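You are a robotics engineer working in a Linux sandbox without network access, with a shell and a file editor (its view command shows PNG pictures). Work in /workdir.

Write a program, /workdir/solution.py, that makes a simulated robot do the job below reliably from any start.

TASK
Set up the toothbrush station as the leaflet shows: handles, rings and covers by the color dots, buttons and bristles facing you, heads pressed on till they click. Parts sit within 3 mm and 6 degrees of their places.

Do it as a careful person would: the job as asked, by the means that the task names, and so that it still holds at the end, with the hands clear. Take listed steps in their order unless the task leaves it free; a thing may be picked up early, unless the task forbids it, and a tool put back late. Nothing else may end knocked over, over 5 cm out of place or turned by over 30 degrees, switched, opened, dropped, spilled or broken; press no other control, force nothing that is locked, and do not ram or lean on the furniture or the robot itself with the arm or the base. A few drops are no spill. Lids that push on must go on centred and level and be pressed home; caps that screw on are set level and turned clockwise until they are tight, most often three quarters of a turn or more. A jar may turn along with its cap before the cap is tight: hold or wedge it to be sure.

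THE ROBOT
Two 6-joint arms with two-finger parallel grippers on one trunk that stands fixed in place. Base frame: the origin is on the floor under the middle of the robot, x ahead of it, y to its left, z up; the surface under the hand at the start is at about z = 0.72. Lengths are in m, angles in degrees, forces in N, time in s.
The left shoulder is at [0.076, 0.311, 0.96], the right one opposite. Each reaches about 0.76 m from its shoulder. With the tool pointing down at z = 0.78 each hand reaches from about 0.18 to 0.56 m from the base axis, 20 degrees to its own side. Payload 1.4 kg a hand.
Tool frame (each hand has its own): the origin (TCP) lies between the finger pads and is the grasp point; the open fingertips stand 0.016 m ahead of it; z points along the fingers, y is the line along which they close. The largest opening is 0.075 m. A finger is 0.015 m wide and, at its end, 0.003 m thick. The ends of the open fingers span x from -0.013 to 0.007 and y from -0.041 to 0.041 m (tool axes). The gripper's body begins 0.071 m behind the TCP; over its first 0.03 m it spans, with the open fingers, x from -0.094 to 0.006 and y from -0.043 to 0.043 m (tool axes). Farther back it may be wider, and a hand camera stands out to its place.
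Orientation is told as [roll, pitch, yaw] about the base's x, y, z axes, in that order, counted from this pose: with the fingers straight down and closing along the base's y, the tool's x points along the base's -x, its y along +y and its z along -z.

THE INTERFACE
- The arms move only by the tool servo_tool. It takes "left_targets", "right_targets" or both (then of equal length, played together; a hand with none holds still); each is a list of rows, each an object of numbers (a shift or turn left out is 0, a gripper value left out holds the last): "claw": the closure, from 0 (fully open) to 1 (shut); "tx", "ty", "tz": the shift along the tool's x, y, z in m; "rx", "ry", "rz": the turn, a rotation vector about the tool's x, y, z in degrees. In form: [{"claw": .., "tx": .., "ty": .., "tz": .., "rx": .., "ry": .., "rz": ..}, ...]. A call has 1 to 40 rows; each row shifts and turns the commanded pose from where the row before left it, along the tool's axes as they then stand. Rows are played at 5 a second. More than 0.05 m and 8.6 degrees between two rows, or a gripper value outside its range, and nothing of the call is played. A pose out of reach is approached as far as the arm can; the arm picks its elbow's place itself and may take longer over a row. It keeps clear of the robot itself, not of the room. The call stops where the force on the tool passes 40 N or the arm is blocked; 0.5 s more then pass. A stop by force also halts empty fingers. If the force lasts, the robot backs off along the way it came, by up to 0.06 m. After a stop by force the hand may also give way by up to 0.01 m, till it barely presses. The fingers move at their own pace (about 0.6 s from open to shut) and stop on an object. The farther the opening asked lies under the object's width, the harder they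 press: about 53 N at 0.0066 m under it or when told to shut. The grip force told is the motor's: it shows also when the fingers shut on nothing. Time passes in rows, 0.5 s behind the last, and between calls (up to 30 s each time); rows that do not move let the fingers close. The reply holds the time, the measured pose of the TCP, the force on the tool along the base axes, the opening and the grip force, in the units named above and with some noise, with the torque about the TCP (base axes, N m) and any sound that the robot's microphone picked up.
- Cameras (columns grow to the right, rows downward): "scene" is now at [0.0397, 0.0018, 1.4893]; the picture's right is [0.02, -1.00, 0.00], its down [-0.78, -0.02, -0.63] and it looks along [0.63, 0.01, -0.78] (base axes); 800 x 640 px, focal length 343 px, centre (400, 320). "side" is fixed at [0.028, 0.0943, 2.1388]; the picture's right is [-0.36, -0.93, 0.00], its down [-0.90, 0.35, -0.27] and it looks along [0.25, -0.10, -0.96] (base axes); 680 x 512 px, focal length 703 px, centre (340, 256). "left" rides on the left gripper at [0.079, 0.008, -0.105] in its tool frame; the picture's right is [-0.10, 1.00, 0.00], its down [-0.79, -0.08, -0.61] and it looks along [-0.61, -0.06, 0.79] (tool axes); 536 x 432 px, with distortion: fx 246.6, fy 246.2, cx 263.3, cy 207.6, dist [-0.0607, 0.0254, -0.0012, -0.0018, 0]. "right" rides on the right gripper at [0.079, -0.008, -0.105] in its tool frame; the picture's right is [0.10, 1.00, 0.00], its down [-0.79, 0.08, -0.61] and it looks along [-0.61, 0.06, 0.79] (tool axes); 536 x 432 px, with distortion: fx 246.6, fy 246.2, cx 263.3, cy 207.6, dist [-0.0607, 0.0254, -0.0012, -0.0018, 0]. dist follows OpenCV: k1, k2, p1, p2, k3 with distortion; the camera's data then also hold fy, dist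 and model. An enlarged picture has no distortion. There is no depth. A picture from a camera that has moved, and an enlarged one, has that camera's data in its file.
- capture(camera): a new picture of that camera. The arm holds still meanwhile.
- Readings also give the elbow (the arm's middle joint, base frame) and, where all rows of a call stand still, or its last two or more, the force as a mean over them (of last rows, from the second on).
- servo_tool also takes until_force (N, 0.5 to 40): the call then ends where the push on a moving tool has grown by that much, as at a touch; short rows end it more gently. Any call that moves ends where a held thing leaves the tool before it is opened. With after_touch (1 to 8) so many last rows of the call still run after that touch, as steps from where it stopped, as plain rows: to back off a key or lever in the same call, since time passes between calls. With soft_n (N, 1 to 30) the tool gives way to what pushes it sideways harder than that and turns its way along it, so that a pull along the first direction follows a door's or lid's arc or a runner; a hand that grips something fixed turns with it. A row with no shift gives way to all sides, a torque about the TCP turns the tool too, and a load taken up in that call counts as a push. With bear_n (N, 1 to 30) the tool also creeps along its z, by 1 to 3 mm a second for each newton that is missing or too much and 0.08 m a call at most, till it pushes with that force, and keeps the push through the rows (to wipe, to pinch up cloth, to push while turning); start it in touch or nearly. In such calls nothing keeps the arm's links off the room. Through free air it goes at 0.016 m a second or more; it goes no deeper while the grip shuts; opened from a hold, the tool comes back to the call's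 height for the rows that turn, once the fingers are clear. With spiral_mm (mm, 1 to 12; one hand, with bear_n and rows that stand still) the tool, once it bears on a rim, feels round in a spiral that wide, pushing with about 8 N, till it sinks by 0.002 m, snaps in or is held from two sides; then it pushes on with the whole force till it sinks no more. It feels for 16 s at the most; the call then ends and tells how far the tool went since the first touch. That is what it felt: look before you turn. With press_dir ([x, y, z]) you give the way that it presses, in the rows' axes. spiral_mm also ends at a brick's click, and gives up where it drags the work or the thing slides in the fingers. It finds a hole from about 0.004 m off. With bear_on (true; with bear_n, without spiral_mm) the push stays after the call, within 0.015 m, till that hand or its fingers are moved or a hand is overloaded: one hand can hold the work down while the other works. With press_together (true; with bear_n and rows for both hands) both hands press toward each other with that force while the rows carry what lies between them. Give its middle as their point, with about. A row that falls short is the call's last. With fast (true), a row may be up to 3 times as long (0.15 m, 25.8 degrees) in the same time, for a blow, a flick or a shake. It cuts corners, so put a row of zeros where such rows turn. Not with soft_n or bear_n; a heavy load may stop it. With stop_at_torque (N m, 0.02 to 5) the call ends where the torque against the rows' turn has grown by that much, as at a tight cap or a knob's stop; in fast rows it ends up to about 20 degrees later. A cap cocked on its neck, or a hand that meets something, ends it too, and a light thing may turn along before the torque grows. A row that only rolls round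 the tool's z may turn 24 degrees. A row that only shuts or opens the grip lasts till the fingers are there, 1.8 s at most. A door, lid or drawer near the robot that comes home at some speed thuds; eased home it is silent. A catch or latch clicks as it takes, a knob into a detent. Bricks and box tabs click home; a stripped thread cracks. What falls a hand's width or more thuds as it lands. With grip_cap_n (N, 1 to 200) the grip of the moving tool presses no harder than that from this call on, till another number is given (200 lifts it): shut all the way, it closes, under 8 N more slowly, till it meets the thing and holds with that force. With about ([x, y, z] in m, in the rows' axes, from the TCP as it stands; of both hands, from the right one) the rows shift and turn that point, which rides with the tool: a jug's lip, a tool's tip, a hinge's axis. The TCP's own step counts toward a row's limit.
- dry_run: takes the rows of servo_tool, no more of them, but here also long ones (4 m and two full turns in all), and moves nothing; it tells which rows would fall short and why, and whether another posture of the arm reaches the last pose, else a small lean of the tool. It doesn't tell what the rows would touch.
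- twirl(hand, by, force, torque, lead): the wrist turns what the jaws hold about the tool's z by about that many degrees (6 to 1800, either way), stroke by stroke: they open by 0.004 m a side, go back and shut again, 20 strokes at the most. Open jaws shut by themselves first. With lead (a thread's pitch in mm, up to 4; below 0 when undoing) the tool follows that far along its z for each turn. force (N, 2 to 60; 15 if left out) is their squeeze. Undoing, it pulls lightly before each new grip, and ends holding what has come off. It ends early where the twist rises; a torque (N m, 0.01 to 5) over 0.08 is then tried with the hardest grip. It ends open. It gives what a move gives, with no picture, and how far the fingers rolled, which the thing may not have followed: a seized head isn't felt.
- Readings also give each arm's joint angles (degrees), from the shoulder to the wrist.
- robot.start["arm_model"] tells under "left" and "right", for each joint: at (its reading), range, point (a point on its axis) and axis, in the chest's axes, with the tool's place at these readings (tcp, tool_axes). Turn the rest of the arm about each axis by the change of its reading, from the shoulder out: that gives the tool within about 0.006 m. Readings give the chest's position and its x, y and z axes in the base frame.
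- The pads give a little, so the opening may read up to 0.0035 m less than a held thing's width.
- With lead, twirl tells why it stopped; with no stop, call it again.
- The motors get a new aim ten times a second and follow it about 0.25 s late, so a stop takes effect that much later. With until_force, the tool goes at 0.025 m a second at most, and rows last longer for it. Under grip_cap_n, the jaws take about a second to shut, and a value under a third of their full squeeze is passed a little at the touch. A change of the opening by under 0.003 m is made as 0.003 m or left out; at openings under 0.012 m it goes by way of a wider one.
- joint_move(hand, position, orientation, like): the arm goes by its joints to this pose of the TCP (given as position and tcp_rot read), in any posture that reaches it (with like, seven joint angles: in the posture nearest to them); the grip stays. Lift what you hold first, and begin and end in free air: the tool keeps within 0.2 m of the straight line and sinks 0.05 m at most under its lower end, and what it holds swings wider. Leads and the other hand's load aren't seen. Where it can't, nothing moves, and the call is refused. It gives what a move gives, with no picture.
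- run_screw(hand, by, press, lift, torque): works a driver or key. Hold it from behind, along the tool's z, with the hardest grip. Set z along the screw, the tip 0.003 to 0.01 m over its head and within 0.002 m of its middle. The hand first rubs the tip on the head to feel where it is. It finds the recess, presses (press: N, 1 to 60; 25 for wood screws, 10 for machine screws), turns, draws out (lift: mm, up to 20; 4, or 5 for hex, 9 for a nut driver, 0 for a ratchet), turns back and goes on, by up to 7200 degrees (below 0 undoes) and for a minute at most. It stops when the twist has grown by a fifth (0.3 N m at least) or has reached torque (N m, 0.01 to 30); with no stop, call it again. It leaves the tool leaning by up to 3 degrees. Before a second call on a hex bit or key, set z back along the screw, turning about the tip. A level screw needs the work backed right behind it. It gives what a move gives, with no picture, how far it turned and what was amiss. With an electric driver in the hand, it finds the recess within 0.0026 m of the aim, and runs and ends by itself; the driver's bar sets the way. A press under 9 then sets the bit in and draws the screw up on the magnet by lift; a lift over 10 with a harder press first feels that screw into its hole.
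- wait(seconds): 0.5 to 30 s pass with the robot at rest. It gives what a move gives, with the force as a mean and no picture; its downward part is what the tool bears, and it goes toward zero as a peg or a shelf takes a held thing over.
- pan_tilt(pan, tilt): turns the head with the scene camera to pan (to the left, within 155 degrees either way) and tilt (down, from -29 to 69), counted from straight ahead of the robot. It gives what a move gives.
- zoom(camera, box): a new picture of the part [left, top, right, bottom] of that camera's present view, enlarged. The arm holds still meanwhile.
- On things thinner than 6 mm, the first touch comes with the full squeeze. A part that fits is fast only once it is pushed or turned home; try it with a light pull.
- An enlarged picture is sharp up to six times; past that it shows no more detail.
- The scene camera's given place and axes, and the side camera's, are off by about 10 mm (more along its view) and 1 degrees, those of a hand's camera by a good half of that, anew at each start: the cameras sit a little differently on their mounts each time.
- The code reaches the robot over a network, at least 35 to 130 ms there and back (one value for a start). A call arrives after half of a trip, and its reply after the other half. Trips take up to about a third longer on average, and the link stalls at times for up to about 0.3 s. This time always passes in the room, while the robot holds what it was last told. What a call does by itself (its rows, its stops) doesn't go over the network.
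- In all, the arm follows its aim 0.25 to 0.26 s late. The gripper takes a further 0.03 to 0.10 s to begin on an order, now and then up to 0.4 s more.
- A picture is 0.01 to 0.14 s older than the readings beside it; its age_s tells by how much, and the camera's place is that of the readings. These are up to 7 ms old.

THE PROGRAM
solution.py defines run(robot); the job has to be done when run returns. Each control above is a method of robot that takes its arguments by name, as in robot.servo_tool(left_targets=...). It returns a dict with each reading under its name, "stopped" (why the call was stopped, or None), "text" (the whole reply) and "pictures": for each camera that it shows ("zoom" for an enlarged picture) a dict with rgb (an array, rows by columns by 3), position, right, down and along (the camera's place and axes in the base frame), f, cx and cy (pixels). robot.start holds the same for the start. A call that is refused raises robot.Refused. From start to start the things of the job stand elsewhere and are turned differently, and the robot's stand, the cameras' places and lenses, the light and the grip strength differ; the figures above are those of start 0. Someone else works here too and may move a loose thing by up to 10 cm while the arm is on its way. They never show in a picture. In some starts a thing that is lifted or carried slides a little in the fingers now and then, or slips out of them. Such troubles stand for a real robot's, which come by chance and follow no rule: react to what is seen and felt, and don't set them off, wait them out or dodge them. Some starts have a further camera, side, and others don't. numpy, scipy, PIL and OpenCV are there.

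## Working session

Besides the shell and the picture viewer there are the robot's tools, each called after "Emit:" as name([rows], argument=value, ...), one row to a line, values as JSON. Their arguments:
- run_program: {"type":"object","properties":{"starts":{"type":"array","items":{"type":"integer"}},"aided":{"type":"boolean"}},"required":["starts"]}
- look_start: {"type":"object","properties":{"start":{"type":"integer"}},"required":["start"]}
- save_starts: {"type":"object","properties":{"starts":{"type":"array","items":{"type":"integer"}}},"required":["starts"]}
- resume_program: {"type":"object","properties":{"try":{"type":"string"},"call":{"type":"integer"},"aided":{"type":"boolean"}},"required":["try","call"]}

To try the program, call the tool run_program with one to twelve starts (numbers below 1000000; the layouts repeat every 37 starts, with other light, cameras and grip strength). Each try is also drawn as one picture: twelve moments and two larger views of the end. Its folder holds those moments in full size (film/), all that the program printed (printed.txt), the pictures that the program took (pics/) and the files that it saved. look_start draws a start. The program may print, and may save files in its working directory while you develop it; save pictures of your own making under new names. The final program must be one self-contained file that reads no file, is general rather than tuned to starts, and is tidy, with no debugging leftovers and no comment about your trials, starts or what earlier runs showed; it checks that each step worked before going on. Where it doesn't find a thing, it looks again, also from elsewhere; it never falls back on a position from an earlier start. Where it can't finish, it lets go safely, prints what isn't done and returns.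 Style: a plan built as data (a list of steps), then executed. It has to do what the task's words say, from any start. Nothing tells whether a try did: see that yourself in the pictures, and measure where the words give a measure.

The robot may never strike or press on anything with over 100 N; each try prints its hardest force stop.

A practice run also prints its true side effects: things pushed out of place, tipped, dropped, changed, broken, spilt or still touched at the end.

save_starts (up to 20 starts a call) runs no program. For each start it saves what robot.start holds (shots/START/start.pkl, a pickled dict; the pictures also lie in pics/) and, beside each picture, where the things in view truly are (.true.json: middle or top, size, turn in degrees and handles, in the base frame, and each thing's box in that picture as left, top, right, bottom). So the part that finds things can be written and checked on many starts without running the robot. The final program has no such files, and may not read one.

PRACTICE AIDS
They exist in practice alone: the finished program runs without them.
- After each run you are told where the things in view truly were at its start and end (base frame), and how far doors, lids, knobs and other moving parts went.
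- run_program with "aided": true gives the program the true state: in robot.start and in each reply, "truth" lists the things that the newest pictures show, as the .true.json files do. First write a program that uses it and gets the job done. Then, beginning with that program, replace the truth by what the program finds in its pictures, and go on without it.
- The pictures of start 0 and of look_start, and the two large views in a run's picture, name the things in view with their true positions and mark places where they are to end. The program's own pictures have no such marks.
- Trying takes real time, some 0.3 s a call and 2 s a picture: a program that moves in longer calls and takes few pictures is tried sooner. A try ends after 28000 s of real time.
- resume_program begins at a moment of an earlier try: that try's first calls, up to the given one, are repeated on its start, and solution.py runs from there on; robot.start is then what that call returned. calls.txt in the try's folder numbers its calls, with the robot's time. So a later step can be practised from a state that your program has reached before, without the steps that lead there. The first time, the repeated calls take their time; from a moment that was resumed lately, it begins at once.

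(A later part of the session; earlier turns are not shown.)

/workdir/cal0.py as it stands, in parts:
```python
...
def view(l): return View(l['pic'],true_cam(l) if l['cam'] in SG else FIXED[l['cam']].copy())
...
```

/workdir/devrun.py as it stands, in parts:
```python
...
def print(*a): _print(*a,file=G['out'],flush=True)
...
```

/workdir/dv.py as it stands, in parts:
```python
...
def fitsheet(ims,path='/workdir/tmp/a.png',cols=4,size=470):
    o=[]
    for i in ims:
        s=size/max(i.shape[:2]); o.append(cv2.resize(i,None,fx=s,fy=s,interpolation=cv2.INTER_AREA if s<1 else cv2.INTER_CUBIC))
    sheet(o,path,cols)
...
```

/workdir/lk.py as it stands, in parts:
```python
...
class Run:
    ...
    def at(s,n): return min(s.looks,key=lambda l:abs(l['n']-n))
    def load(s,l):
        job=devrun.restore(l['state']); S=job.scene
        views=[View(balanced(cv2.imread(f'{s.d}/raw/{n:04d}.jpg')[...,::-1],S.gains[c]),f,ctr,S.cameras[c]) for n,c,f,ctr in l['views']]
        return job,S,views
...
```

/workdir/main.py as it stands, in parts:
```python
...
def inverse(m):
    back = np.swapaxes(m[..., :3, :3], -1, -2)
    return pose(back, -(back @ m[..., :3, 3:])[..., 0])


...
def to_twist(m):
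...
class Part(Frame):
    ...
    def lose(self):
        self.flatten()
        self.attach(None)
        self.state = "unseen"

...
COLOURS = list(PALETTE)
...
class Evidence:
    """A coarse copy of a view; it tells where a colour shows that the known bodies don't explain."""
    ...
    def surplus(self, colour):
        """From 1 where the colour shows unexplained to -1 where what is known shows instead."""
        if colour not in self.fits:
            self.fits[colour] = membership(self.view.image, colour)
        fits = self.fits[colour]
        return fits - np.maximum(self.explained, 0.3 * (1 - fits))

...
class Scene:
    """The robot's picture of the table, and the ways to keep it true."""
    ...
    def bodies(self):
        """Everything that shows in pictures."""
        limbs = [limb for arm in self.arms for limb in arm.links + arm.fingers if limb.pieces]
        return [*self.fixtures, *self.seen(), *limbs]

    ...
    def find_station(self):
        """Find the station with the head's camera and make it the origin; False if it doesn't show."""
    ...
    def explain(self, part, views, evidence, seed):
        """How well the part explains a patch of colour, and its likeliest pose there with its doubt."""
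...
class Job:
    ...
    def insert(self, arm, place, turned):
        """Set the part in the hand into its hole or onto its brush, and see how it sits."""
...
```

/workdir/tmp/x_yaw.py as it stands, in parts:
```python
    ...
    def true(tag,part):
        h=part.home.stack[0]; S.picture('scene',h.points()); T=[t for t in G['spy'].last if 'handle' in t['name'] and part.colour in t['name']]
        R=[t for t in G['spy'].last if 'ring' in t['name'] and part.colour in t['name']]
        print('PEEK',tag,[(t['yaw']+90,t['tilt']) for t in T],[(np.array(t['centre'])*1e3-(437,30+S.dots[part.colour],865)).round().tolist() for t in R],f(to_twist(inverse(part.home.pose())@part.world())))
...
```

View /workdir/tmp/a.png

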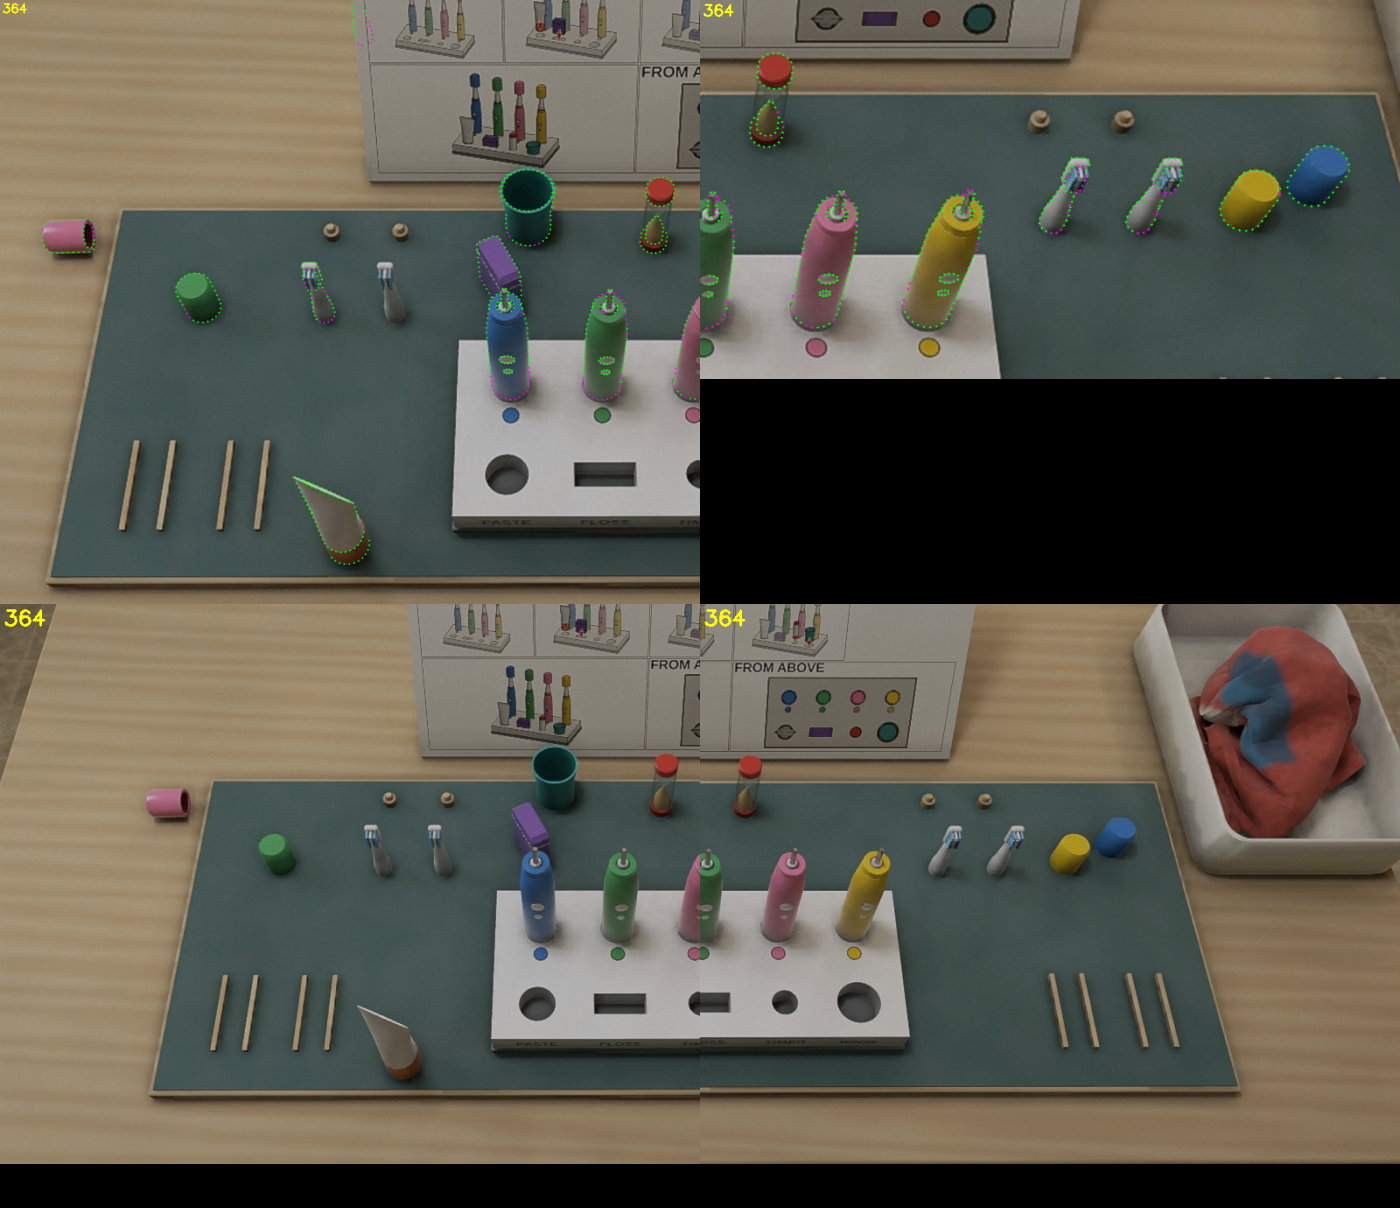

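```bash
cd /workdir && cat > tmp/h1.py <<'EOF'
import sys; sys.path.insert(0,'/workdir')
from lk import *
R=Run('048_start344')
for n in (364,):
    l=R.at(n); job,S,views=R.load(l)
    print(l['kind'],l['n'],[ (str(p),p.state) for p in S.parts if p.sort=='head'])
    h=[p for p in S.parts if p.sort=='head' and p.colour=='green'][0]
    h.lose()
    ims=[]
    for v in views:
        E=Evidence(v,S.bodies())
        seeds=E.seeds(h,10)
        im=np.ascontiguousarray(np.clip(E.view.image,0,255).astype(np.uint8))
        sur=E.surplus(COLOURS.index('ivory'))
        for i,s in enumerate(seeds):
            m,loc,_=S.explain(h,views,E,s)
            print(i,s,round(m,2),None if loc is None else loc[:3,3].round())
            cv2.putText(im,str(i),tuple(int(x) for x in s),0,.5,(255,255,0),1)
        ims+= [im, np.repeat(((sur+1)*127).clip(0,255).astype(np.uint8)[...,None],3,2)]
    fitsheet(ims,cols=2,size=600)
EOF
python -W ignore tmp/h1.py
```

```text
survey 364 [('the yellow head', 'loose'), ('the pink head', 'loose'), ('the green head', 'loose'), ('the blue head', 'loose')]
0 [355.  67.] 0.05 [248.  32. -42.]
1 [262.  67.] 0.27 [265. 198. -42.]
2 [243.   0.] 0.42 [361. 210. -42.]
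3 [399.  62.] 0.3 [250.  -7. -42.]
4 [305.  72.] 0.12 [252. 185. -33.]
5 [244.  36.] 0.51 [359. 222. -42.]
6 [250. 136.] 0.76 [103. 180. -30.]
7 [141. 235.] 0 None
8 [188. 227.] 0 None
9 [123. 278.] 0 None
0 [ 0. 68.] 0.01 [249.  27. -42.]
1 [129.  67.] 0.12 [ 261. -209.  -33.]
2 [47. 65.] 0.11 [247. -11. -42.]
3 [88. 66.] 0.13 [ 260. -137.  -42.]
4 [ 27. 102.] 0.09 [239.  19. -42.]
5 [252. 224.] 0 None
6 [207. 222.] 0 None
7 [130. 107.] 0.4 [ 235. -209.  -34.]
8 [  0. 276.] 0 None
9 [168. 105.] 0 None
```

View /workdir/tmp/a.png

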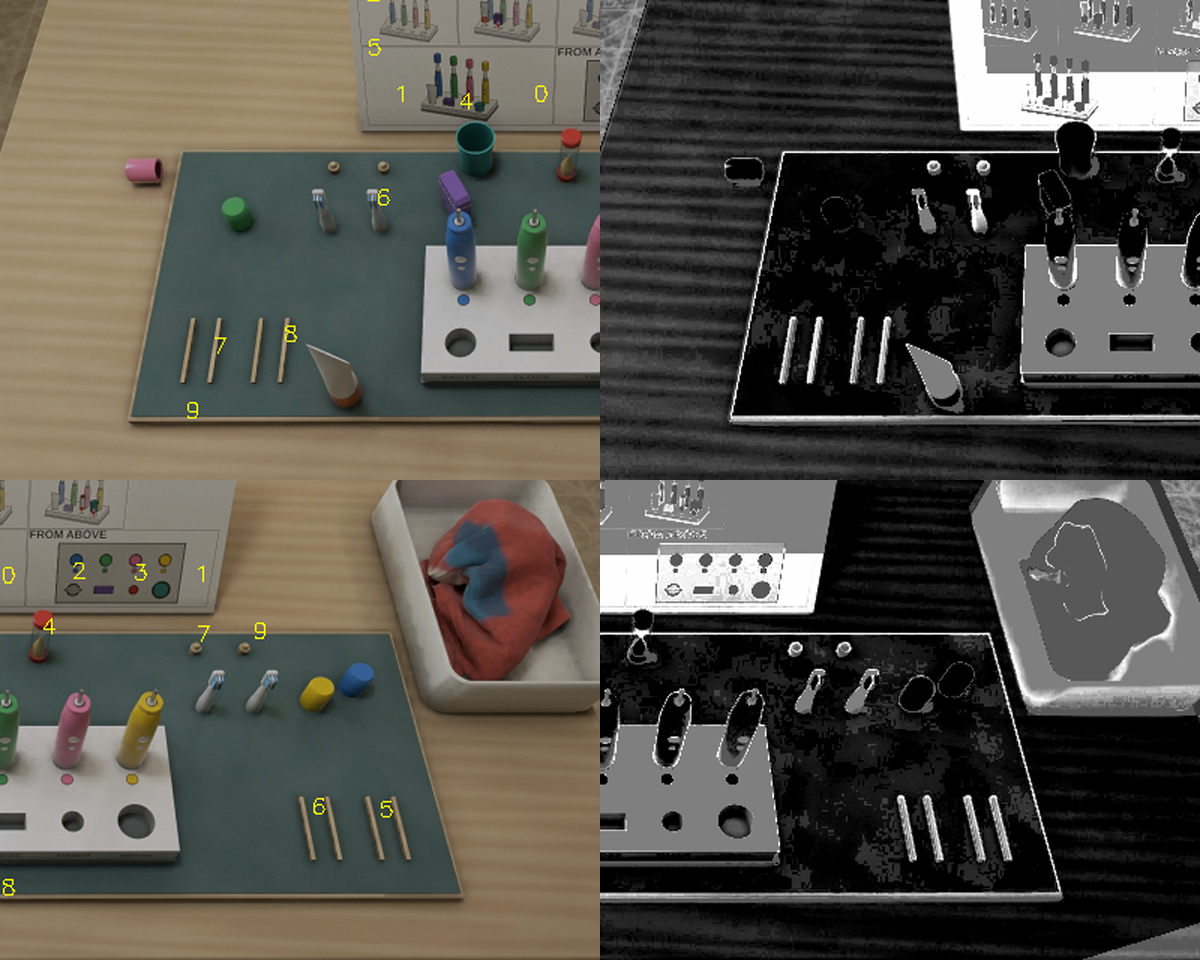

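```bash
cd /workdir && ls shots | wc -l && ls shots/344 shots/344/pics && python - <<'EOF'
import json
d=json.load(open('/workdir/shots/344/pics/000_scene.true.json'))
for t in (d if isinstance(d,list) else d.get('things',d)):
    print(str(t)[:230])
EOF
cat devrun.py | head -150
```

```text
193
shots/344:
pics
start.pkl

shots/344/pics:
000_left.json
000_left.png
000_left.true.json
000_right.json
000_right.png
000_right.true.json
000_scene.json
000_scene.png
000_scene.true.json
000_side.json
000_side.png
000_side.true.json
{'name': 'blue toothbrush handle', 'centre': [0.35, -0.344, 0.745], 'size': [0.026, 0.026, 0.147], 'yaw': -90.0, 'tilt': 90, 'foot_top_z': [0.731, 0.759], 'box': [521, 294, 546, 355]}
{'name': 'blue name ring', 'centre': [0.529, 0.11, 0.743], 'size': [0.02, 0.02, 0.006], 'yaw': -90.0, 'tilt': 0, 'foot_top_z': [0.74, 0.746], 'box': [325, 268, 333, 276]}
{'name': 'blue bristle cover', 'centre': [0.484, -0.409, 0.747], 'size': [0.025, 0.025, 0.031], 'yaw': 12.0, 'tilt': 0, 'foot_top_z': [0.732, 0.763], 'box': [536, 263, 551, 278]}
{'name': 'green toothbrush handle', 'centre': [0.351, 0.271, 0.745], 'size': [0.026, 0.026, 0.147], 'yaw': -90.0, 'tilt': 90, 'foot_top_z': [0.731, 0.759], 'box': [245, 333, 262, 380]}
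{'name': 'green name ring', 'centre': [0.529, -0.302, 0.743], 'size': [0.02, 0.02, 0.006], 'yaw': -90.0, 'tilt': 0, 'foot_top_z': [0.74, 0.746], 'box': [492, 255, 500, 263]}
{'name': 'green bristle cover', 'centre': [0.466, 0.252, 0.747], 'size': [0.025, 0.025, 0.031], 'yaw': 140.0, 'tilt': 0, 'foot_top_z': [0.732, 0.763], 'box': [265, 291, 274, 306]}
{'name': 'pink toothbrush handle', 'centre': [0.351, 0.206, 0.745], 'size': [0.026, 0.026, 0.147], 'yaw': -90.0, 'tilt': 90, 'foot_top_z': [0.731, 0.759], 'box': [277, 313, 292, 377]}
{'name': 'pink name ring', 'centre': [0.529, -0.25, 0.743], 'size': [0.02, 0.02, 0.006], 'yaw': -90.0, 'tilt': 0, 'foot_top_z': [0.74, 0.746], 'box': [471, 257, 480, 265]}
{'name': 'pink bristle cover', 'centre': [0.528, 0.362, 0.733], 'size': [0.025, 0.025, 0.031], 'yaw': 2.0, 'tilt': 90, 'foot_top_z': [0.716, 0.749], 'box': [215, 277, 232, 288]}
{'name': 'yellow toothbrush handle', 'centre': [0.35, -0.411, 0.745], 'size': [0.026, 0.026, 0.147], 'yaw': -90.0, 'tilt': 90, 'foot_top_z': [0.732, 0.758], 'box': [549, 292, 576, 352]}
{'name': 'yellow name ring', 'centre': [0.529, 0.162, 0.743], 'size': [0.02, 0.02, 0.006], 'yaw': -90.0, 'tilt': 0, 'foot_top_z': [0.74, 0.746], 'box': [304, 270, 310, 278]}
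{'name': 'yellow bristle cover', 'centre': [0.467, -0.365, 0.747], 'size': [0.025, 0.025, 0.031], 'yaw': -90.0, 'tilt': 0, 'foot_top_z': [0.732, 0.763]}
{'name': 'small toothpaste tube', 'centre': [0.283, 0.131, 0.781], 'size': [0.041, 0.028, 0.099], 'yaw': -114.0, 'tilt': 0, 'foot_top_z': [0.732, 0.831], 'box': [301, 352, 327, 378]}
{'name': 'purple floss case', 'centre': [0.478, 0.033, 0.757], 'size': [0.04, 0.016, 0.05], 'yaw': -153.0, 'tilt': 0, 'foot_top_z': [0.732, 0.782], 'box': [353, 272, 369, 297]}
{'name': 'red sand timer', 'centre': [0.523, -0.082, 0.767], 'size': [0.02, 0.02, 0.07], 'yaw': -116.0, 'tilt': 0, 'foot_top_z': [0.732, 0.802], 'box': [404, 250, 413, 274]}
{'name': 'teal rinse cup', 'centre': [0.537, 0.013, 0.756], 'size': [0.04, 0.04, 0.048], 'yaw': 97.0, 'tilt': 0, 'foot_top_z': [0.732, 0.78], 'box': [359, 250, 376, 274]}
"""dev: logging around main.py"""
import re,sys,os,time,pickle,traceback,resource; sys.path.insert(0,'/workdir')
import importlib.util
def _load(path):
    spec=importlib.util.spec_from_file_location('main',path); mod=importlib.util.module_from_spec(spec); sys.modules['main']=mod; spec.loader.exec_module(mod); return mod
import main as m
from main import *
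np.set_printoptions(suppress=True,linewidth=220,precision=1)
class Spy:
    def __init__(s,robot,n=0): s.robot=robot; s.start=robot.start; s.Refused=robot.Refused; s.n=n; s.t=0; s.truth={}; s.log=[]; s.pics={}
    def __getattr__(s,name):
        if name.startswith('__'): raise AttributeError(name)
        f=getattr(s.robot,name)
        def call(**kw):
            try: r=f(**kw)
            except s.Refused as e: s.n+=1; print(f'{s.n:4d} {s.t:5.0f}s REFUSED',name,str(e)[:200]); raise
            s.n+=1; s.t=r.get('time_s',s.t)
            s.last=r.pop('truth',[]) or []
            for t in s.last: s.truth[t['name']]=dict(t,n=s.n)
            if name=='zoom':
                os.makedirs('raw',exist_ok=True); cv2.imwrite(f'raw/{s.n:04d}.jpg',r['pictures']['zoom']['rgb'][...,::-1],[cv2.IMWRITE_JPEG_QUALITY,95,cv2.IMWRITE_JPEG_SAMPLING_FACTOR,cv2.IMWRITE_JPEG_SAMPLING_FACTOR_444])
            if r.get('heard') or r.get('stopped'): print(f'{s.n:4d} {s.t:5.0f}s EVENT heard:',r.get('heard'),'stopped:',r.get('stopped'),'widths',r.get('left_grip_width'),r.get('right_grip_width'))
            odd=[k for k in r if not re.match(r'(left|right)_|time_s|chest|head pan|stopped|text|pictures|heard|truth|taken|\d\.\d\d times|(left|right) joints allow',k)]
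            if odd: print(f'{s.n:4d} {s.t:5.0f}s EVENT odd:',[(k,r[k]) for k in odd])
            s.log.append((s.n,name,{k:v for k,v in kw.items() if 'targets' not in k},{k:v for k,v in r.items() if k not in('pictures','text')}))
            return r
        return call
G=dict(spy=None,job=None,out=None,data=[],looks=[])
_print=print
def print(*a): _print(*a,file=G['out'],flush=True)
def f(x):
    if isinstance(x,np.ndarray): return np.array2string(x,precision=1,floatmode='fixed').replace('  ',' ').replace('[ ','[')
    if isinstance(x,(float,np.floating)): return '%.1f'%x
    if isinstance(x,Arm): return x.name
    if isinstance(x,Part): return str(x)[4:]
    return str(x)
def nm(b,S=None):
    S=S or G['job'].scene
    return f(b) if isinstance(b,Part) else 'st' if b is S.station else 'mat' if b is S.mat else 'tool' if any(b is a.tool for a in S.arms) else '?'
ARM=('error','covariance','lag','pulse_lag','command','joints','opening','reading','way_back')
def snapshot(S):
    holders=[None]+[a.tool for a in S.arms]+S.parts
    return pickle.loads(pickle.dumps(dict(base=S.base,head=S.head.local,leaflet=S.leaflet.local,dots=S.dots,gains=S.gains,stands=[(x.local,x.solids[0].__dict__) for x in S.stands],
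        lenses={k:{**{a:b for a,b in v.items() if a!='rgb'},'shape':v['rgb'].shape} for k,v in S.lenses.items()},
        arms=[dict({k:getattr(a,k) for k in ARM},camera=a.camera.local,held=S.parts.index(a.held) if a.held else None,reply={k:v for k,v in a.reply.items() if k not in('pictures','text')}) for a in S.arms],
        parts=[(p.colour,p.state,p.touched,[h is p.parent for h in holders].index(True),p.local,p.covariance) for p in S.parts])))
class Still:
    Refused=KeyError
    def __init__(s,start): s.start=start
    def capture(s,camera): return {'pictures':{camera:s.start['pictures'][camera]}}
def restore(d,robot=None):
    job=Job(Still(pickle.load(open('/workdir/shots/0/start.pkl','rb')))); S=job.scene; S.robot=robot
    S.head.local,S.leaflet.local,S.dots,S.gains=d['head'],d['leaflet'],d['dots'],d['gains']; S.stands=[Frame(l,solids=[Solid(**x)]) for l,x in d['stands']]
    S.lenses={k:dict(v,rgb=np.zeros(v['shape'],np.uint8)) for k,v in d['lenses'].items()}
    holders=[None]+[a.tool for a in S.arms]+S.parts
    for p,(c,st,t,par,l,cov) in zip(S.parts,d['parts']): p.colour,p.state,p.touched,p.parent,p.local,p.covariance=c,st,t,holders[par],l,cov
    for a,x in zip(S.arms,d['arms']):
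        for k in ARM: setattr(a,k,x[k])
        a.camera.local,a.held,a.reply,a.robot=x['camera'],None if x['held'] is None else S.parts[x['held']],x['reply'],robot
    for a in S.arms:
        if a.held: a.held.flatten(a.held.local[1,:3])
    S.stand_at(d['base']); return job
def record(kind,S,views,**more):
    spy=G['spy']; cams={id(c):k for k,c in S.cameras.items()}
    G['looks'].append(dict(more,kind=kind,n=spy.n,views=[(v.n,cams[id(v.frame)],v.focal,v.centre) for v in views],state=snapshot(S),truth=dict(spy.truth)))
def note(tag,*a):
    spy=G['spy']; head=f'{spy.n:4d} {spy.t:5.0f}s'
    if not isinstance(tag,str): return
    if tag=='looking':
        S,arm,views,parts,marks,reach=a; record('look',S,views,arm=S.arms.index(arm),parts=[S.parts.index(p) for p in parts],marks=[S.parts.index(p) for p in marks],reach=reach)
    elif tag=='look':
        views,targets,bodies,shares,free,before=a
        txt=' '.join(f'{nm(b)} {s:.2f}/{l:.0f}' for b,(s,l) in shares.items() if l>15 or b in free)
        txt+=' | '+' '.join(f'{nm(fr)} {f(to_twist(inverse(b[0])@fr.local))}' for fr,b in zip(free,before))
        print(head,'  look',txt)
    elif tag=='survey':
        S,views,gone,missing=a
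        if missing:
            record('survey',S,views,missing=[S.parts.index(p) for p in missing])
            if len(missing)<15: print(head,'SURVEY','; '.join(f(p)+(f' gone from {apply((gone[p][0].world() if gone[p][0] else np.eye(4))@gone[p][1],Z*p.kind.height/2).round()}' if p in gone else '')+(f' at {p.middle().round()} tilt {angle_between(p.local[:3,2],Z):.0f}' if p.state!='unseen' else ' UNSEEN') for p in missing))
    elif tag=='settle': print(head,'    settle',f(a[0]),np.round(a[1],2).tolist())
    elif tag=='camera': print(head,'camera',a[0].name,f(to_twist(inverse(a[0].camera.local)@MOUNT(a[0]))),[round(float(s),2) for d in a[1] for s,_ in d.values()])
    elif tag=='parts':
        print(head,'base',f(to_twist(inverse(a[0].base))),'parts','; '.join(f'{f(p)} '+(f'{p.middle().round().astype(int).tolist()}'+(f' tilt {angle_between(p.local[:3,2],Z):.0f}' if p.local[2,2]<.99 else '') if p.state!='unseen' else 'UNSEEN') for p in a[0].parts if not p.kind.stand or p.state=='unseen'))
    elif tag=='grasp':
        p,g,b=a; h=g.hold
        print(head,'GRASP',f(p),'NONE' if h is None else g.arm.name+' cost %.1f pitch %.0f side %.0f z %.0f open %.0f'%(g.cost,pitch_of(h),np.degrees(np.arctan2(-h[0,1],h[1,1])),h[2,3],g.opening),f'BLOCKED by {b}' if b else '','cpu %.0f'%time.process_time())
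    elif tag=='data': G['data'].append((spy.n,a[0],a[1].name,a[1].held and a[1].held.sort,a[1].held and a[1].held.local,a[1].joints.copy(),*a[2:]))
    elif tag=='trouble': print(head,'TROUBLE',a[0],'' if isinstance(a[0],Trouble) else traceback.format_exc())
    elif tag=='placed': print(head,tag,*[f(x) for x in a]); truth(a[0])
    else: print(head,tag,*[f(x) for x in a])
def MOUNT(arm):
    s=G['spy'].start; return inverse(tool_reading(s,arm.name))@camera_pose(s['pictures'][arm.name]) if arm.name in s.get('pictures',{}) else arm.camera.local
def save(label=''):
    job,spy=G['job'],G['spy']; os.makedirs('states',exist_ok=True)
    pickle.dump(snapshot(job.scene),open(f'states/{spy.n:04d}.pkl','wb')); print(f'{spy.n:4d} {spy.t:5.0f}s == saved',label)
def begin(robot,state=None):
    pickle.dump({k:v for k,v in robot.start.items() if k!='pictures'},open('start.pkl','wb'))
    G['out']=open('log.txt','w'); m.note=note; spy=G['spy']=Spy(robot,int(os.path.basename(state)[:4]) if state else 0)
    vo=Scene.view_of
    def view_of(s,c,p): v=vo(s,c,p); v.n=spy.n; return v
    Scene.view_of=view_of
    job=G['job']=restore(pickle.load(open(state,'rb')),spy) if state else Job(spy)
    return job
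def end():
    pickle.dump(G['data'],open('data.pkl','wb')); pickle.dump(G['looks'],open('looks.pkl','wb'))
    pickle.dump(G['spy'].log,open('calls.pkl','wb')); print('cpu %.0f mem %.0f'%(time.process_time(),resource.getrusage(0).ru_maxrss/1e3))
def truth(part):
    for t in G['spy'].last+[t for t in G['spy'].truth.values() if t['n']>G['spy'].n-2 and t['n']<G['spy'].n]:
        n=t['name']
        if (part.sort=='head' and 'brush head' in n or part.sort!='head' and part.sort in n and (part.colour or '') in n) and norm(np.array(t['centre'])*1e3-apply(inverse(G['job'].scene.base),part.middle()))<45: print('      truth',n,t['centre'],t['yaw'],t['tilt']); break
def heads():
    S=G['job'].scene; spy=G['spy']; out=[]
    if not spy.truth: return
    for p in S.parts:
        if p.sort=='head' and p.state=='placed':
            S.picture('scene',p.points(),2); c=apply(inverse(S.base),p.middle())
            L=[t for t in spy.last if 'brush head' in t['name'] and norm(np.array(t['centre'])*1e3-c)<30]; H=[t for t in spy.last if 'handle' in t['name'] and p.colour in t['name']]
            out.append(f"{p.colour} {L[0]['yaw']+90 if L else '?'} (handle {H[0]['yaw']+90 if H else '?'}; believed {heading_of(p.world()):.0f} {heading_of(p.parent.world()):.0f})")
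    print('HEADS','; '.join(out))
def final():
    S=G['job'].scene; spy=G['spy']; T={}
    if not spy.truth: return
    for y in BRUSH_PLACES:
        S.picture('scene',np.array([[BRUSH_ROW,y,135.]]))
        for t in spy.last: T[t['name'],round(t['centre'][1]*20) if 'head' in t['name'] and 'brush head' in t['name'] else 0]=t
    S.picture('scene',S.station.points())
    for t in spy.last: T.setdefault((t['name'],0),t) if 'brush head' not in t['name'] else 0
    print('FINAL','; '.join(f"{n.split()[0]} {n.split()[-1]} z{t['centre'][2]*1e3:.0f} y{t['yaw']+90:.0f} t{t['tilt']}" for (n,_),t in sorted(T.items(),key=lambda kv:kv[0][0].split()[-1])))
def is_start(robot,ns):
    return any(os.path.exists(f'/workdir/shots/{n}/start.pkl') and abs(np.subtract(*[r['left_position']+r['right_position'] for r in (pickle.load(open(f'/workdir/shots/{n}/start.pkl','rb')),robot.start)])).max()<.002 for n in ns)
def twist(job):
    """turn the handles wrong on purpose, then let the check put them right"""
    H=[p for p in job.scene.parts if p.sort=='handle']; print('TWIST')
    for p,by in zip(H,(7,-7,9,-9)):
        job.askew=lambda h:(9,by)
        with attempt(job,p): job.straighten(p)
    del job.askew; clear_away(job); final()
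    Check(H+[p for p in job.scene.parts if p.sort=='cover']).carry_out(job); final()
def whole(robot,state=None,extra=None):
    """main.run with logging; with a state it goes on from there"""
    job=begin(robot,state); m.Job=lambda r:job
    if state: job.prepare=lambda:None
    co,cc=Move.carry_out,Check.carry_out
    def carry_out(step,j):
        if step.part.state!='placed': save(f(step.part)+(' aside' if step.home is None else ''))
        co(step,j)
    def check(step,j):
        save('check'); cc(step,j)
        if [p for p in j.scene.parts if p.sort=='head' and p.state=='placed'] and not [p for p in j.scene.parts if p.sort=='cover' and p.touched]: heads()
```

```bash
cd /workdir && ls -t tmp/*.py | head -20; cat tmp/st3.py | head -60; ls runs | wc -l; ls runs/*/looks.pkl | wc -l
```

```text
tmp/h1.py
tmp/e5.py
tmp/final_v4.py
tmp/solution_cast.py
tmp/hu.py
tmp/e4.py
tmp/e3.py
tmp/cams.py
tmp/final_v3.py
tmp/solution_deaf.py
tmp/e2.py
tmp/e1.py
tmp/solution_drops.py
tmp/ws.py
tmp/flip.py
tmp/t8.py
tmp/t7.py
tmp/t6.py
tmp/t5.py
tmp/t4.py
import sys; sys.path.insert(0,'/workdir')
from vis import *; from tools import *
L=load(4); X,N=station(); o=np.array([.4,-.02,.757]); C=pickle.load(open('tmp/cams4.pkl','rb')); V={}
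for i in C:
    v=View(L[i]['pic'],C[i][0]); q=fitcam(v,X+o,N,(3,2,2)); V[i]=v; C[i]=(v.M,q)
pickle.dump(C,open('tmp/cams4.pkl','wb'))
E=[]
for i in V:
    if L[i]['tag']=='calz': e=inv(V[i].M)@V[i-1].M; E.append(np.r_[e[:3,3]*1e3,lg(e[:3,:3])/D,C[i][1],C[i-1][1]])
print(np.mean(E,0).round(2),np.std(E,0).round(2))
for i in (4,5): v=V[i]; print(L[i]['cam'],((v.M-v.M0)[:3,3]*1e3).round(1),(lg(v.M[:3,:3]@v.M0[:3,:3].T)/D).round(2))
52
40
```

```bash
cd /workdir && cat > tmp/h2.py <<'EOF'
import sys; sys.path.insert(0,'/workdir')
from lk import *
for d in sorted(glob.glob('/workdir/runs/*/looks.pkl')):
    L=pickle.load(open(d,'rb'))
    if not L: continue
    s=L[0]['state']; print(d.split('/')[-2], to_twist(s['leaflet']).round(1), to_twist(inverse(s['base'])).round(0), s['gains']['scene'].round(2))
EOF
python -W ignore tmp/h2.py; cat tmp/e5.py | head -50; ls runs/048_start344/raw | head
```

```text
030_start102 [218.8  -3.2 -42.4   0.    0.7  -0.9] [456. -64. 785.   0.   0.   0.] [0.98 0.99 1.03]
030_start139 [218.8  -2.7 -42.6   0.    1.4  -1.1] [457. -63. 766.   0.   0.  -0.] [1.04 0.99 0.97]
030_start14 [227.6   0.7 -42.3  -0.    0.3  -0.5] [414. 121. 770.   0.   0.  -1.] [1.   1.02 0.97]
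030_start28 [219.6  -3.2 -42.3   0.    0.2  -0.8] [464. -67. 769.   0.   0.  -0.] [0.93 1.   1.07]
030_start51 [226.1   0.4 -42.3  -0.    0.8  -0.1] [411. 136. 736.   0.   0.   1.] [0.96 1.   1.04]
030_start65 [219.9  -2.4 -42.3   0.    0.9  -1.2] [457. -64. 753.   0.   0.   0.] [0.95 1.   1.05]
031_start102 [218.8  -3.2 -42.4   0.    0.8  -0.9] [456. -64. 785.   0.   0.   0.] [0.98 0.99 1.03]
031_start139 [219.1  -2.6 -42.8   0.    1.1  -1.2] [457. -63. 766.   0.   0.  -0.] [1.04 0.99 0.97]
031_start14 [227.6   0.5 -42.3  -0.    0.5  -0.2] [414. 121. 770.   0.   0.  -1.] [1.   1.02 0.97]
031_start28 [219.2  -2.6 -42.1   0.    0.5  -1. ] [464. -67. 769.   0.   0.  -0.] [0.93 1.   1.07]
031_start51 [227.1   0.1 -42.3  -0.    0.7  -0. ] [411. 136. 736.   0.   0.   1.] [0.96 1.   1.04]
031_start65 [220.7  -2.8 -42.3   0.    0.9  -1.1] [457. -64. 753.   0.   0.   0.] [0.95 1.   1.05]
032_start102 [218.8  -3.2 -42.4   0.    0.8  -0.9] [456. -64. 785.   0.   0.   0.] [0.98 0.99 1.03]
032_start139 [219.2  -2.7 -42.8   0.    1.3  -1.1] [457. -63. 766.   0.   0.  -0.] [1.04 0.99 0.97]
032_start14 [227.7   0.3 -42.3  -0.    0.6  -0.1] [414. 121. 770.   0.   0.  -1.] [1.   1.02 0.97]
032_start28 [219.1  -2.6 -42.1   0.    0.5  -1. ] [464. -67. 769.   0.   0.  -0.] [0.93 1.   1.07]
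032_start88 [229.7  -0.3 -41.8  -0.    0.5   0.1] [405. 127. 768.   0.   0.  -0.] [0.95 1.   1.06]
032_start92 [233.   -0.2 -41.7  -0.    0.   -0. ] [404. -29. 762.   0.   0.  -1.] [0.97 1.   1.03]
033_start74 [227.2  -0.5 -42.7   0.    0.7   0.2] [400. -26. 756.   0.   0.  -0.] [0.99 1.   1.01]
033_start76 [217.8 -13.  -42.5  -0.   -0.1   0.5] [355. -27. 754.   0.   0.   0.] [0.94 0.99 1.07]
033_start78 [222.7  73.4 -43.5  -0.    0.9   1.7] [415.  -4. 778.   0.   0.   1.] [1.01 1.   0.99]
033_start80 [228.2  -0.9 -42.5  -0.    0.7   0.4] [424.  26. 747.   0.   0.  -1.] [0.95 0.99 1.06]
033_start83 [229.   -0.4 -43.3   0.1   0.    0.3] [398.  28. 757.   0.   0.  -0.] [1.05 1.   0.95]
033_start86 [227.    0.3 -42.7  -0.1   0.8  -0.1] [350. 135. 765.   0.   0.  -0.] [0.94 0.98 1.08]
035_start115 [226.4  73.8 -41.7  -0.   -0.1   1.5] [408. -20. 771.   0.   0.   0.] [0.99 1.   1.01]
035_start123 [226.9   0.9 -42.9  -0.2   0.8  -0.5] [358. 133. 750.   0.   0.   0.] [0.93 1.   1.07]
035_start76 [217.8 -13.  -42.5  -0.   -0.1   0.5] [355. -27. 754.   0.   0.   0.] [0.94 0.99 1.07]
035_start83 [226.9  -0.1 -42.6  -0.    0.7   0. ] [398.  28. 757.   0.   0.  -0.] [1.06 1.   0.95]
035_start94 [226.8   0.3 -42.5  -0.    0.7  -0.1] [357. 133. 750.   0.   0.  -0.] [0.97 0.99 1.05]
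035_start98 [227.6  -0.  -42.9  -0.    0.6  -0. ] [389.  81. 760.   0.   0.   2.] [0.94 1.   1.06]
036_start20 [227.2   0.6 -43.3  -0.1   1.4  -0.1] [353. 128. 763.   0.   0.  -0.] [1.02 1.   0.98]
036_start25 [226.1 -31.5 -41.1   0.1   0.7  -1.1] [402. -25. 766.   0.   0.  -1.] [0.97 1.   1.03]
036_start7 [226.9  -0.2 -42.4  -0.    0.7   0.1] [364. -78. 747.   0.   0.  -1.] [0.95 0.99 1.06]
036_start83 [226.9  -0.2 -42.6  -0.    0.7   0.1] [398.  28. 757.   0.   0.  -0.] [1.06 1.   0.95]
048_start225 [217.8 -23.9 -42.2  -0.1  -1.7   0.6] [348. -20. 773.   0.   0.   1.] [1.   0.99 1.01]
048_start267 [226.2  -0.  -42.5   0.    1.    0. ] [406. -20. 749.   0.   0.   0.] [1.   0.99 1.02]
048_start322 [ 338.3 -151.   -41.3   -0.     0.4   -0.8] [388.  26. 770.   0.   0.   1.] [0.9  1.01 1.09]
048_start344 [314.7 -24.4 -41.8  -0.    0.3   0.6] [357. -64. 751.   0.   0.   0.] [0.96 0.98 1.06]
048_start345 [226.6   0.3 -42.5  -0.    0.9  -0. ] [358. 144. 779.   0.   0.   1.] [0.93 1.   1.07]
048_start35 [227.7  -0.4 -43.1  -0.    0.9   0. ] [361. -76. 761.   0.   0.  -0.] [0.95 1.02 1.03]
import sys; sys.path.insert(0,'/workdir')
from ed import edit
edit('35_colour.py',
('''STRONG_CAST = 1.45
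''','''STRONG_CAST, DIMMEST = 1.45, 0.9
'''),
('''def without_cast(image, sample):
    """The image in ordinary colours, if a wide view of its camera shows a cast too strong for fine balancing.
''','''def ordinary(image, sample):
    """The image as an ordinary camera gives it, should a wide view of this one be dim or far off colour.
'''),
('''        return image
    result,''','''        return image * max(1, DIMMEST * gains[1])
    result,'''))
edit('60_scene.py',('without_cast(','ordinary('))
0012.jpg
0013.jpg
0014.jpg
0015.jpg
0020.jpg
0023.jpg
0024.jpg
0027.jpg
0030.jpg
0037.jpg
```

```bash
cd /workdir && grep -l "find_station" tmp/*.py | grep -v final | xargs ls -t | head; cat $(grep -l "find_station" tmp/*.py | grep -v "final\|sol0" | xargs ls -t | head -1)
```

```text
tmp/fst.py
tmp/main_old.py
tmp/r8.py
tmp/pl2.py
tmp/pl.py
tmp/sv2.py
"""replay the first station search on the recorded pictures (the second, enlarged one is cut from the first)"""
import sys,json,os; sys.path.insert(0,'/workdir')
from lk import *
import main as m
m.note=lambda *a:0
class Fake:
    Refused=KeyError
    def __init__(s,d,cast=(1,1,1),which=0,tone=None):
        s.start=pickle.load(open('/workdir/shots/0/start.pkl','rb')); s.n=0; s.cast=np.array(cast)
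        js=[j for j in sorted(glob.glob(d+'/pics/*scene.json')) if '000_' not in j]; j=js[min(which,len(js)-1)]
        s.pic=json.load(open(j)); im=cv2.imread(j[:-4]+'png')[...,::-1]
        s.pic['rgb']=np.clip(im*s.cast,0,255).astype(np.uint8)
    def pan_tilt(s,**k): s.n+=1
    def wait(s,**k): pass
    def capture(s,camera): return {'pictures':{camera:s.pic if camera=='scene' else s.start['pictures'][camera]}}
    def zoom(s,camera,box):
        l,t,r,b=box; k=800/(r-l); M=np.array([[k,0,(.5-l)*k-.5],[0,k,(.5-t)*k-.5]])
        return {'pictures':{'zoom':dict(rgb=cv2.warpAffine(s.pic['rgb'],M,(800,640),flags=cv2.INTER_CUBIC),f=s.pic['f']*k,cx=(s.pic['cx']-l)*k,cy=(s.pic['cy']-t)*k)}}
def trial(d,cast=(1,1,1),which=0,verbose=False):
    R=Fake(d,cast,which); S=Scene(R); b=S.balance
    if verbose:
        def bal(c,v): b(c,v); print('  gains',S.gains[c]); ims.append(np.clip(v.image,0,255).astype(np.uint8))
        S.balance=bal
    ok=S.find_station(); return ok,R.n,to_twist(inverse(S.base)),S.gains['scene'],S
ims=[]
if __name__=='__main__':
    print(trial('/workdir/runs/027_start24',verbose=True)); fitsheet(ims[:2],cols=2,size=600)
```

```bash
cd /workdir && cat > tmp/h3.py <<'EOF'
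"""leaflet found on all saved starts (start pictures)"""
import sys; sys.path.insert(0,'/workdir'); sys.path.insert(0,'/workdir/tmp')
from fst import *
class F2(Fake):
    def __init__(s,n):
        s.start=pickle.load(open(f'/workdir/shots/{n}/start.pkl','rb')); s.n=0; s.pic=s.start['pictures']['scene']
def one(n):
    R=F2(n); S=Scene(R); ok=S.find_station(); return ok,S,R
if __name__=='__main__':
    ns=sorted(int(x) for x in os.listdir('/workdir/shots') if x.isdigit())
    part=int(sys.argv[1])
    for n in ns[part::2]:
        ok,S,R=one(n)
        print(n,n%37,ok,R.n,*to_twist(S.leaflet.local).round(1),*R.pic['rgb'][::8,::8].mean((0,1)).round(),flush=True)
EOF
time (python -W ignore tmp/h3.py 0 > tmp/o1.txt & python -W ignore tmp/h3.py 1 > tmp/o2.txt; wait); cat tmp/o1.txt tmp/o2.txt | sort -k2,2n -k1,1n | awk '{printf "%s/%s:%s%s,%s,%s  ", $2,$1,($3=="True"?"":"FAIL"),int($5),int($6),$10; if (NR%8==0) print ""}'
```

```text
0/0:227,0,-0.1  0/222:227,0,0.3  0/259:227,0,0.1  0/296:340,20,0.4  0/333:417,-151,0.3  0/370:420,-170,0.2  1/1:408,-162,0.8  1/223:458,-101,-0.2  
1/260:232,-1,-0.0  1/297:454,45,0.1  1/334:445,-71,0.5  1/371:232,0,-0.1  2/2:220,-12,0.0  2/224:418,-98,-0.3  2/261:424,-166,0.1  2/298:369,17,0.4  
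2/335:363,15,0.0  2/372:396,-167,0.3  3/3:219,-23,-0.1  3/225:407,-3,0.0  3/262:418,-161,0.6  3/299:377,4,0.2  3/336:419,-153,-0.7  3/373:419,-176,-1.4  
4/4:227,73,1.5  4/226:221,73,1.4  4/263:221,73,1.4  4/300:338,106,-0.2  4/337:323,59,1.7  4/374:221,74,1.6  5/5:419,-171,0.7  5/227:336,24,-0.6  
5/264:228,0,0.4  5/301:230,-1,0.2  5/338:229,0,-0.0  5/375:334,-22,-0.1  6/6:234,0,-0.2  6/228:227,0,0.1  6/265:227,0,0.1  6/302:235,0,0.0  
6/339:228,0,-0.0  6/376:227,0,-0.0  7/7:425,-99,-0.6  7/229:358,18,-0.2  7/266:229,0,-0.0  7/303:349,-34,-0.2  7/340:361,20,-0.2  7/377:370,-40,-0.0  
8/8:234,0,-0.4  8/230:229,0,0.0  8/267:227,0,0.1  8/304:227,0,0.2  8/341:228,0,-0.1  8/378:227,0,-0.1  9/9:448,-176,0.8  9/231:227,0,0.2  
9/268:332,24,0.2  9/305:336,45,1.0  9/342:417,-144,0.1  9/379:361,-58,0.7  10/10:439,3,0.3  10/232:429,-3,0.7  10/269:448,30,0.6  10/306:440,34,-0.8  
10/343:434,93,0.7  11/11:232,0,0.0  11/233:379,23,0.0  11/270:386,22,-0.3  11/307:349,-33,-0.1  11/344:375,-2,1.3  12/234:227,0,-0.1  12/271:227,0,0.0  
12/308:228,0,0.2  12/345:228,0,0.2  13/235:321,-24,0.7  13/272:227,0,0.1  13/309:227,0,0.0  13/346:227,0,0.1  14/236:228,0,0.1  14/273:227,0,0.2  
14/310:234,0,-0.0  14/347:227,0,0.2  15/200:435,-34,-0.5  15/237:434,36,2.5  15/274:438,19,0.6  15/311:227,0,-0.1  15/348:400,-9,-0.1  16/201:390,-162,0.2  
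16/238:392,11,0.4  16/275:437,15,-0.3  16/312:415,5,0.2  16/349:386,-122,1.0  17/202:228,0,0.0  17/239:227,0,0.1  17/276:419,-156,0.6  17/313:421,-175,-0.4  
17/350:372,-64,-0.9  18/203:323,16,0.3  18/240:229,-1,0.5  18/277:431,-139,0.1  18/314:226,0,0.1  18/351:394,-42,1.2  19/204:219,20,-0.5  19/241:429,1,-0.6  
19/278:217,20,-0.6  19/315:218,20,-0.5  19/352:219,20,-0.5  20/205:227,0,-0.1  20/242:228,0,-0.2  20/279:227,0,-0.1  20/316:232,0,-0.1  20/353:228,0,0.1  
21/206:403,-12,0.3  21/243:409,-11,-0.2  21/280:418,-8,0.2  21/317:384,-178,-0.1  21/354:223,-35,-0.7  22/207:336,-18,1.1  22/244:220,7,0.8  22/281:334,30,0.4  
22/318:223,5,1.5  22/355:221,7,0.9  23/208:222,-8,1.9  23/245:400,-159,1.2  23/282:202,-3,-0.0  23/319:394,-107,1.2  23/356:218,-7,1.2  24/209:227,0,-0.1  
24/246:226,0,-0.0  24/283:234,0,-0.0  24/320:227,0,-0.1  24/357:228,0,-0.2  25/210:227,-31,-1.2  25/247:226,-31,-1.0  25/284:222,-32,-1.0  25/321:330,-18,0.4  
25/358:220,-31,-1.3  26/211:222,-116,-0.8  26/248:430,-148,-0.8  26/285:297,-137,-0.7  26/322:227,-115,-1.8  26/359:334,-150,-0.2  27/212:221,-1,-0.5  27/249:220,-1,-0.3  
27/286:422,22,-0.2  27/323:221,-1,-0.5  27/360:223,-2,0.1  28/213:400,-166,0.4  28/250:219,-2,-1.3  28/287:220,-2,-1.2  28/324:335,-35,0.1  28/361:221,-3,-1.2  
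29/214:231,0,0.3  29/251:315,-21,0.4  29/288:227,0,0.1  29/325:231,-2,0.8  29/362:333,-25,0.2  30/215:273,-7,0.6  30/252:227,0,-0.1  30/289:227,0,-0.0  
30/326:228,0,0.0  30/363:227,0,0.1  31/216:309,19,-0.1  31/253:352,30,-0.1  31/290:226,0,0.0  31/327:408,42,-0.4  31/364:455,-37,1.5  32/217:224,61,-1.0  
32/254:335,83,-0.7  32/291:223,60,-0.7  32/328:224,60,-0.7  32/365:222,61,-0.9  33/218:228,0,0.1  33/255:234,-1,0.3  33/292:438,-153,-0.1  33/329:390,-183,0.3  
33/366:235,0,-0.2  34/219:455,-125,-0.0  34/256:316,19,1.1  34/293:227,0,-0.1  34/330:432,-80,-0.9  34/367:422,-12,1.5  35/35:233,0,-0.0  35/220:409,-48,-1.0  
35/257:385,23,-0.4  35/294:226,0,0.0  35/331:227,0,0.1  35/368:315,-22,-1.0  36/221:227,0,0.1  36/258:233,0,0.1  36/295:228,0,0.2  36/332:228,0,-0.0  
36/369:228,0,0.1  
real	1m22.414s
user	2m40.115s
sys	0m1.059s
```

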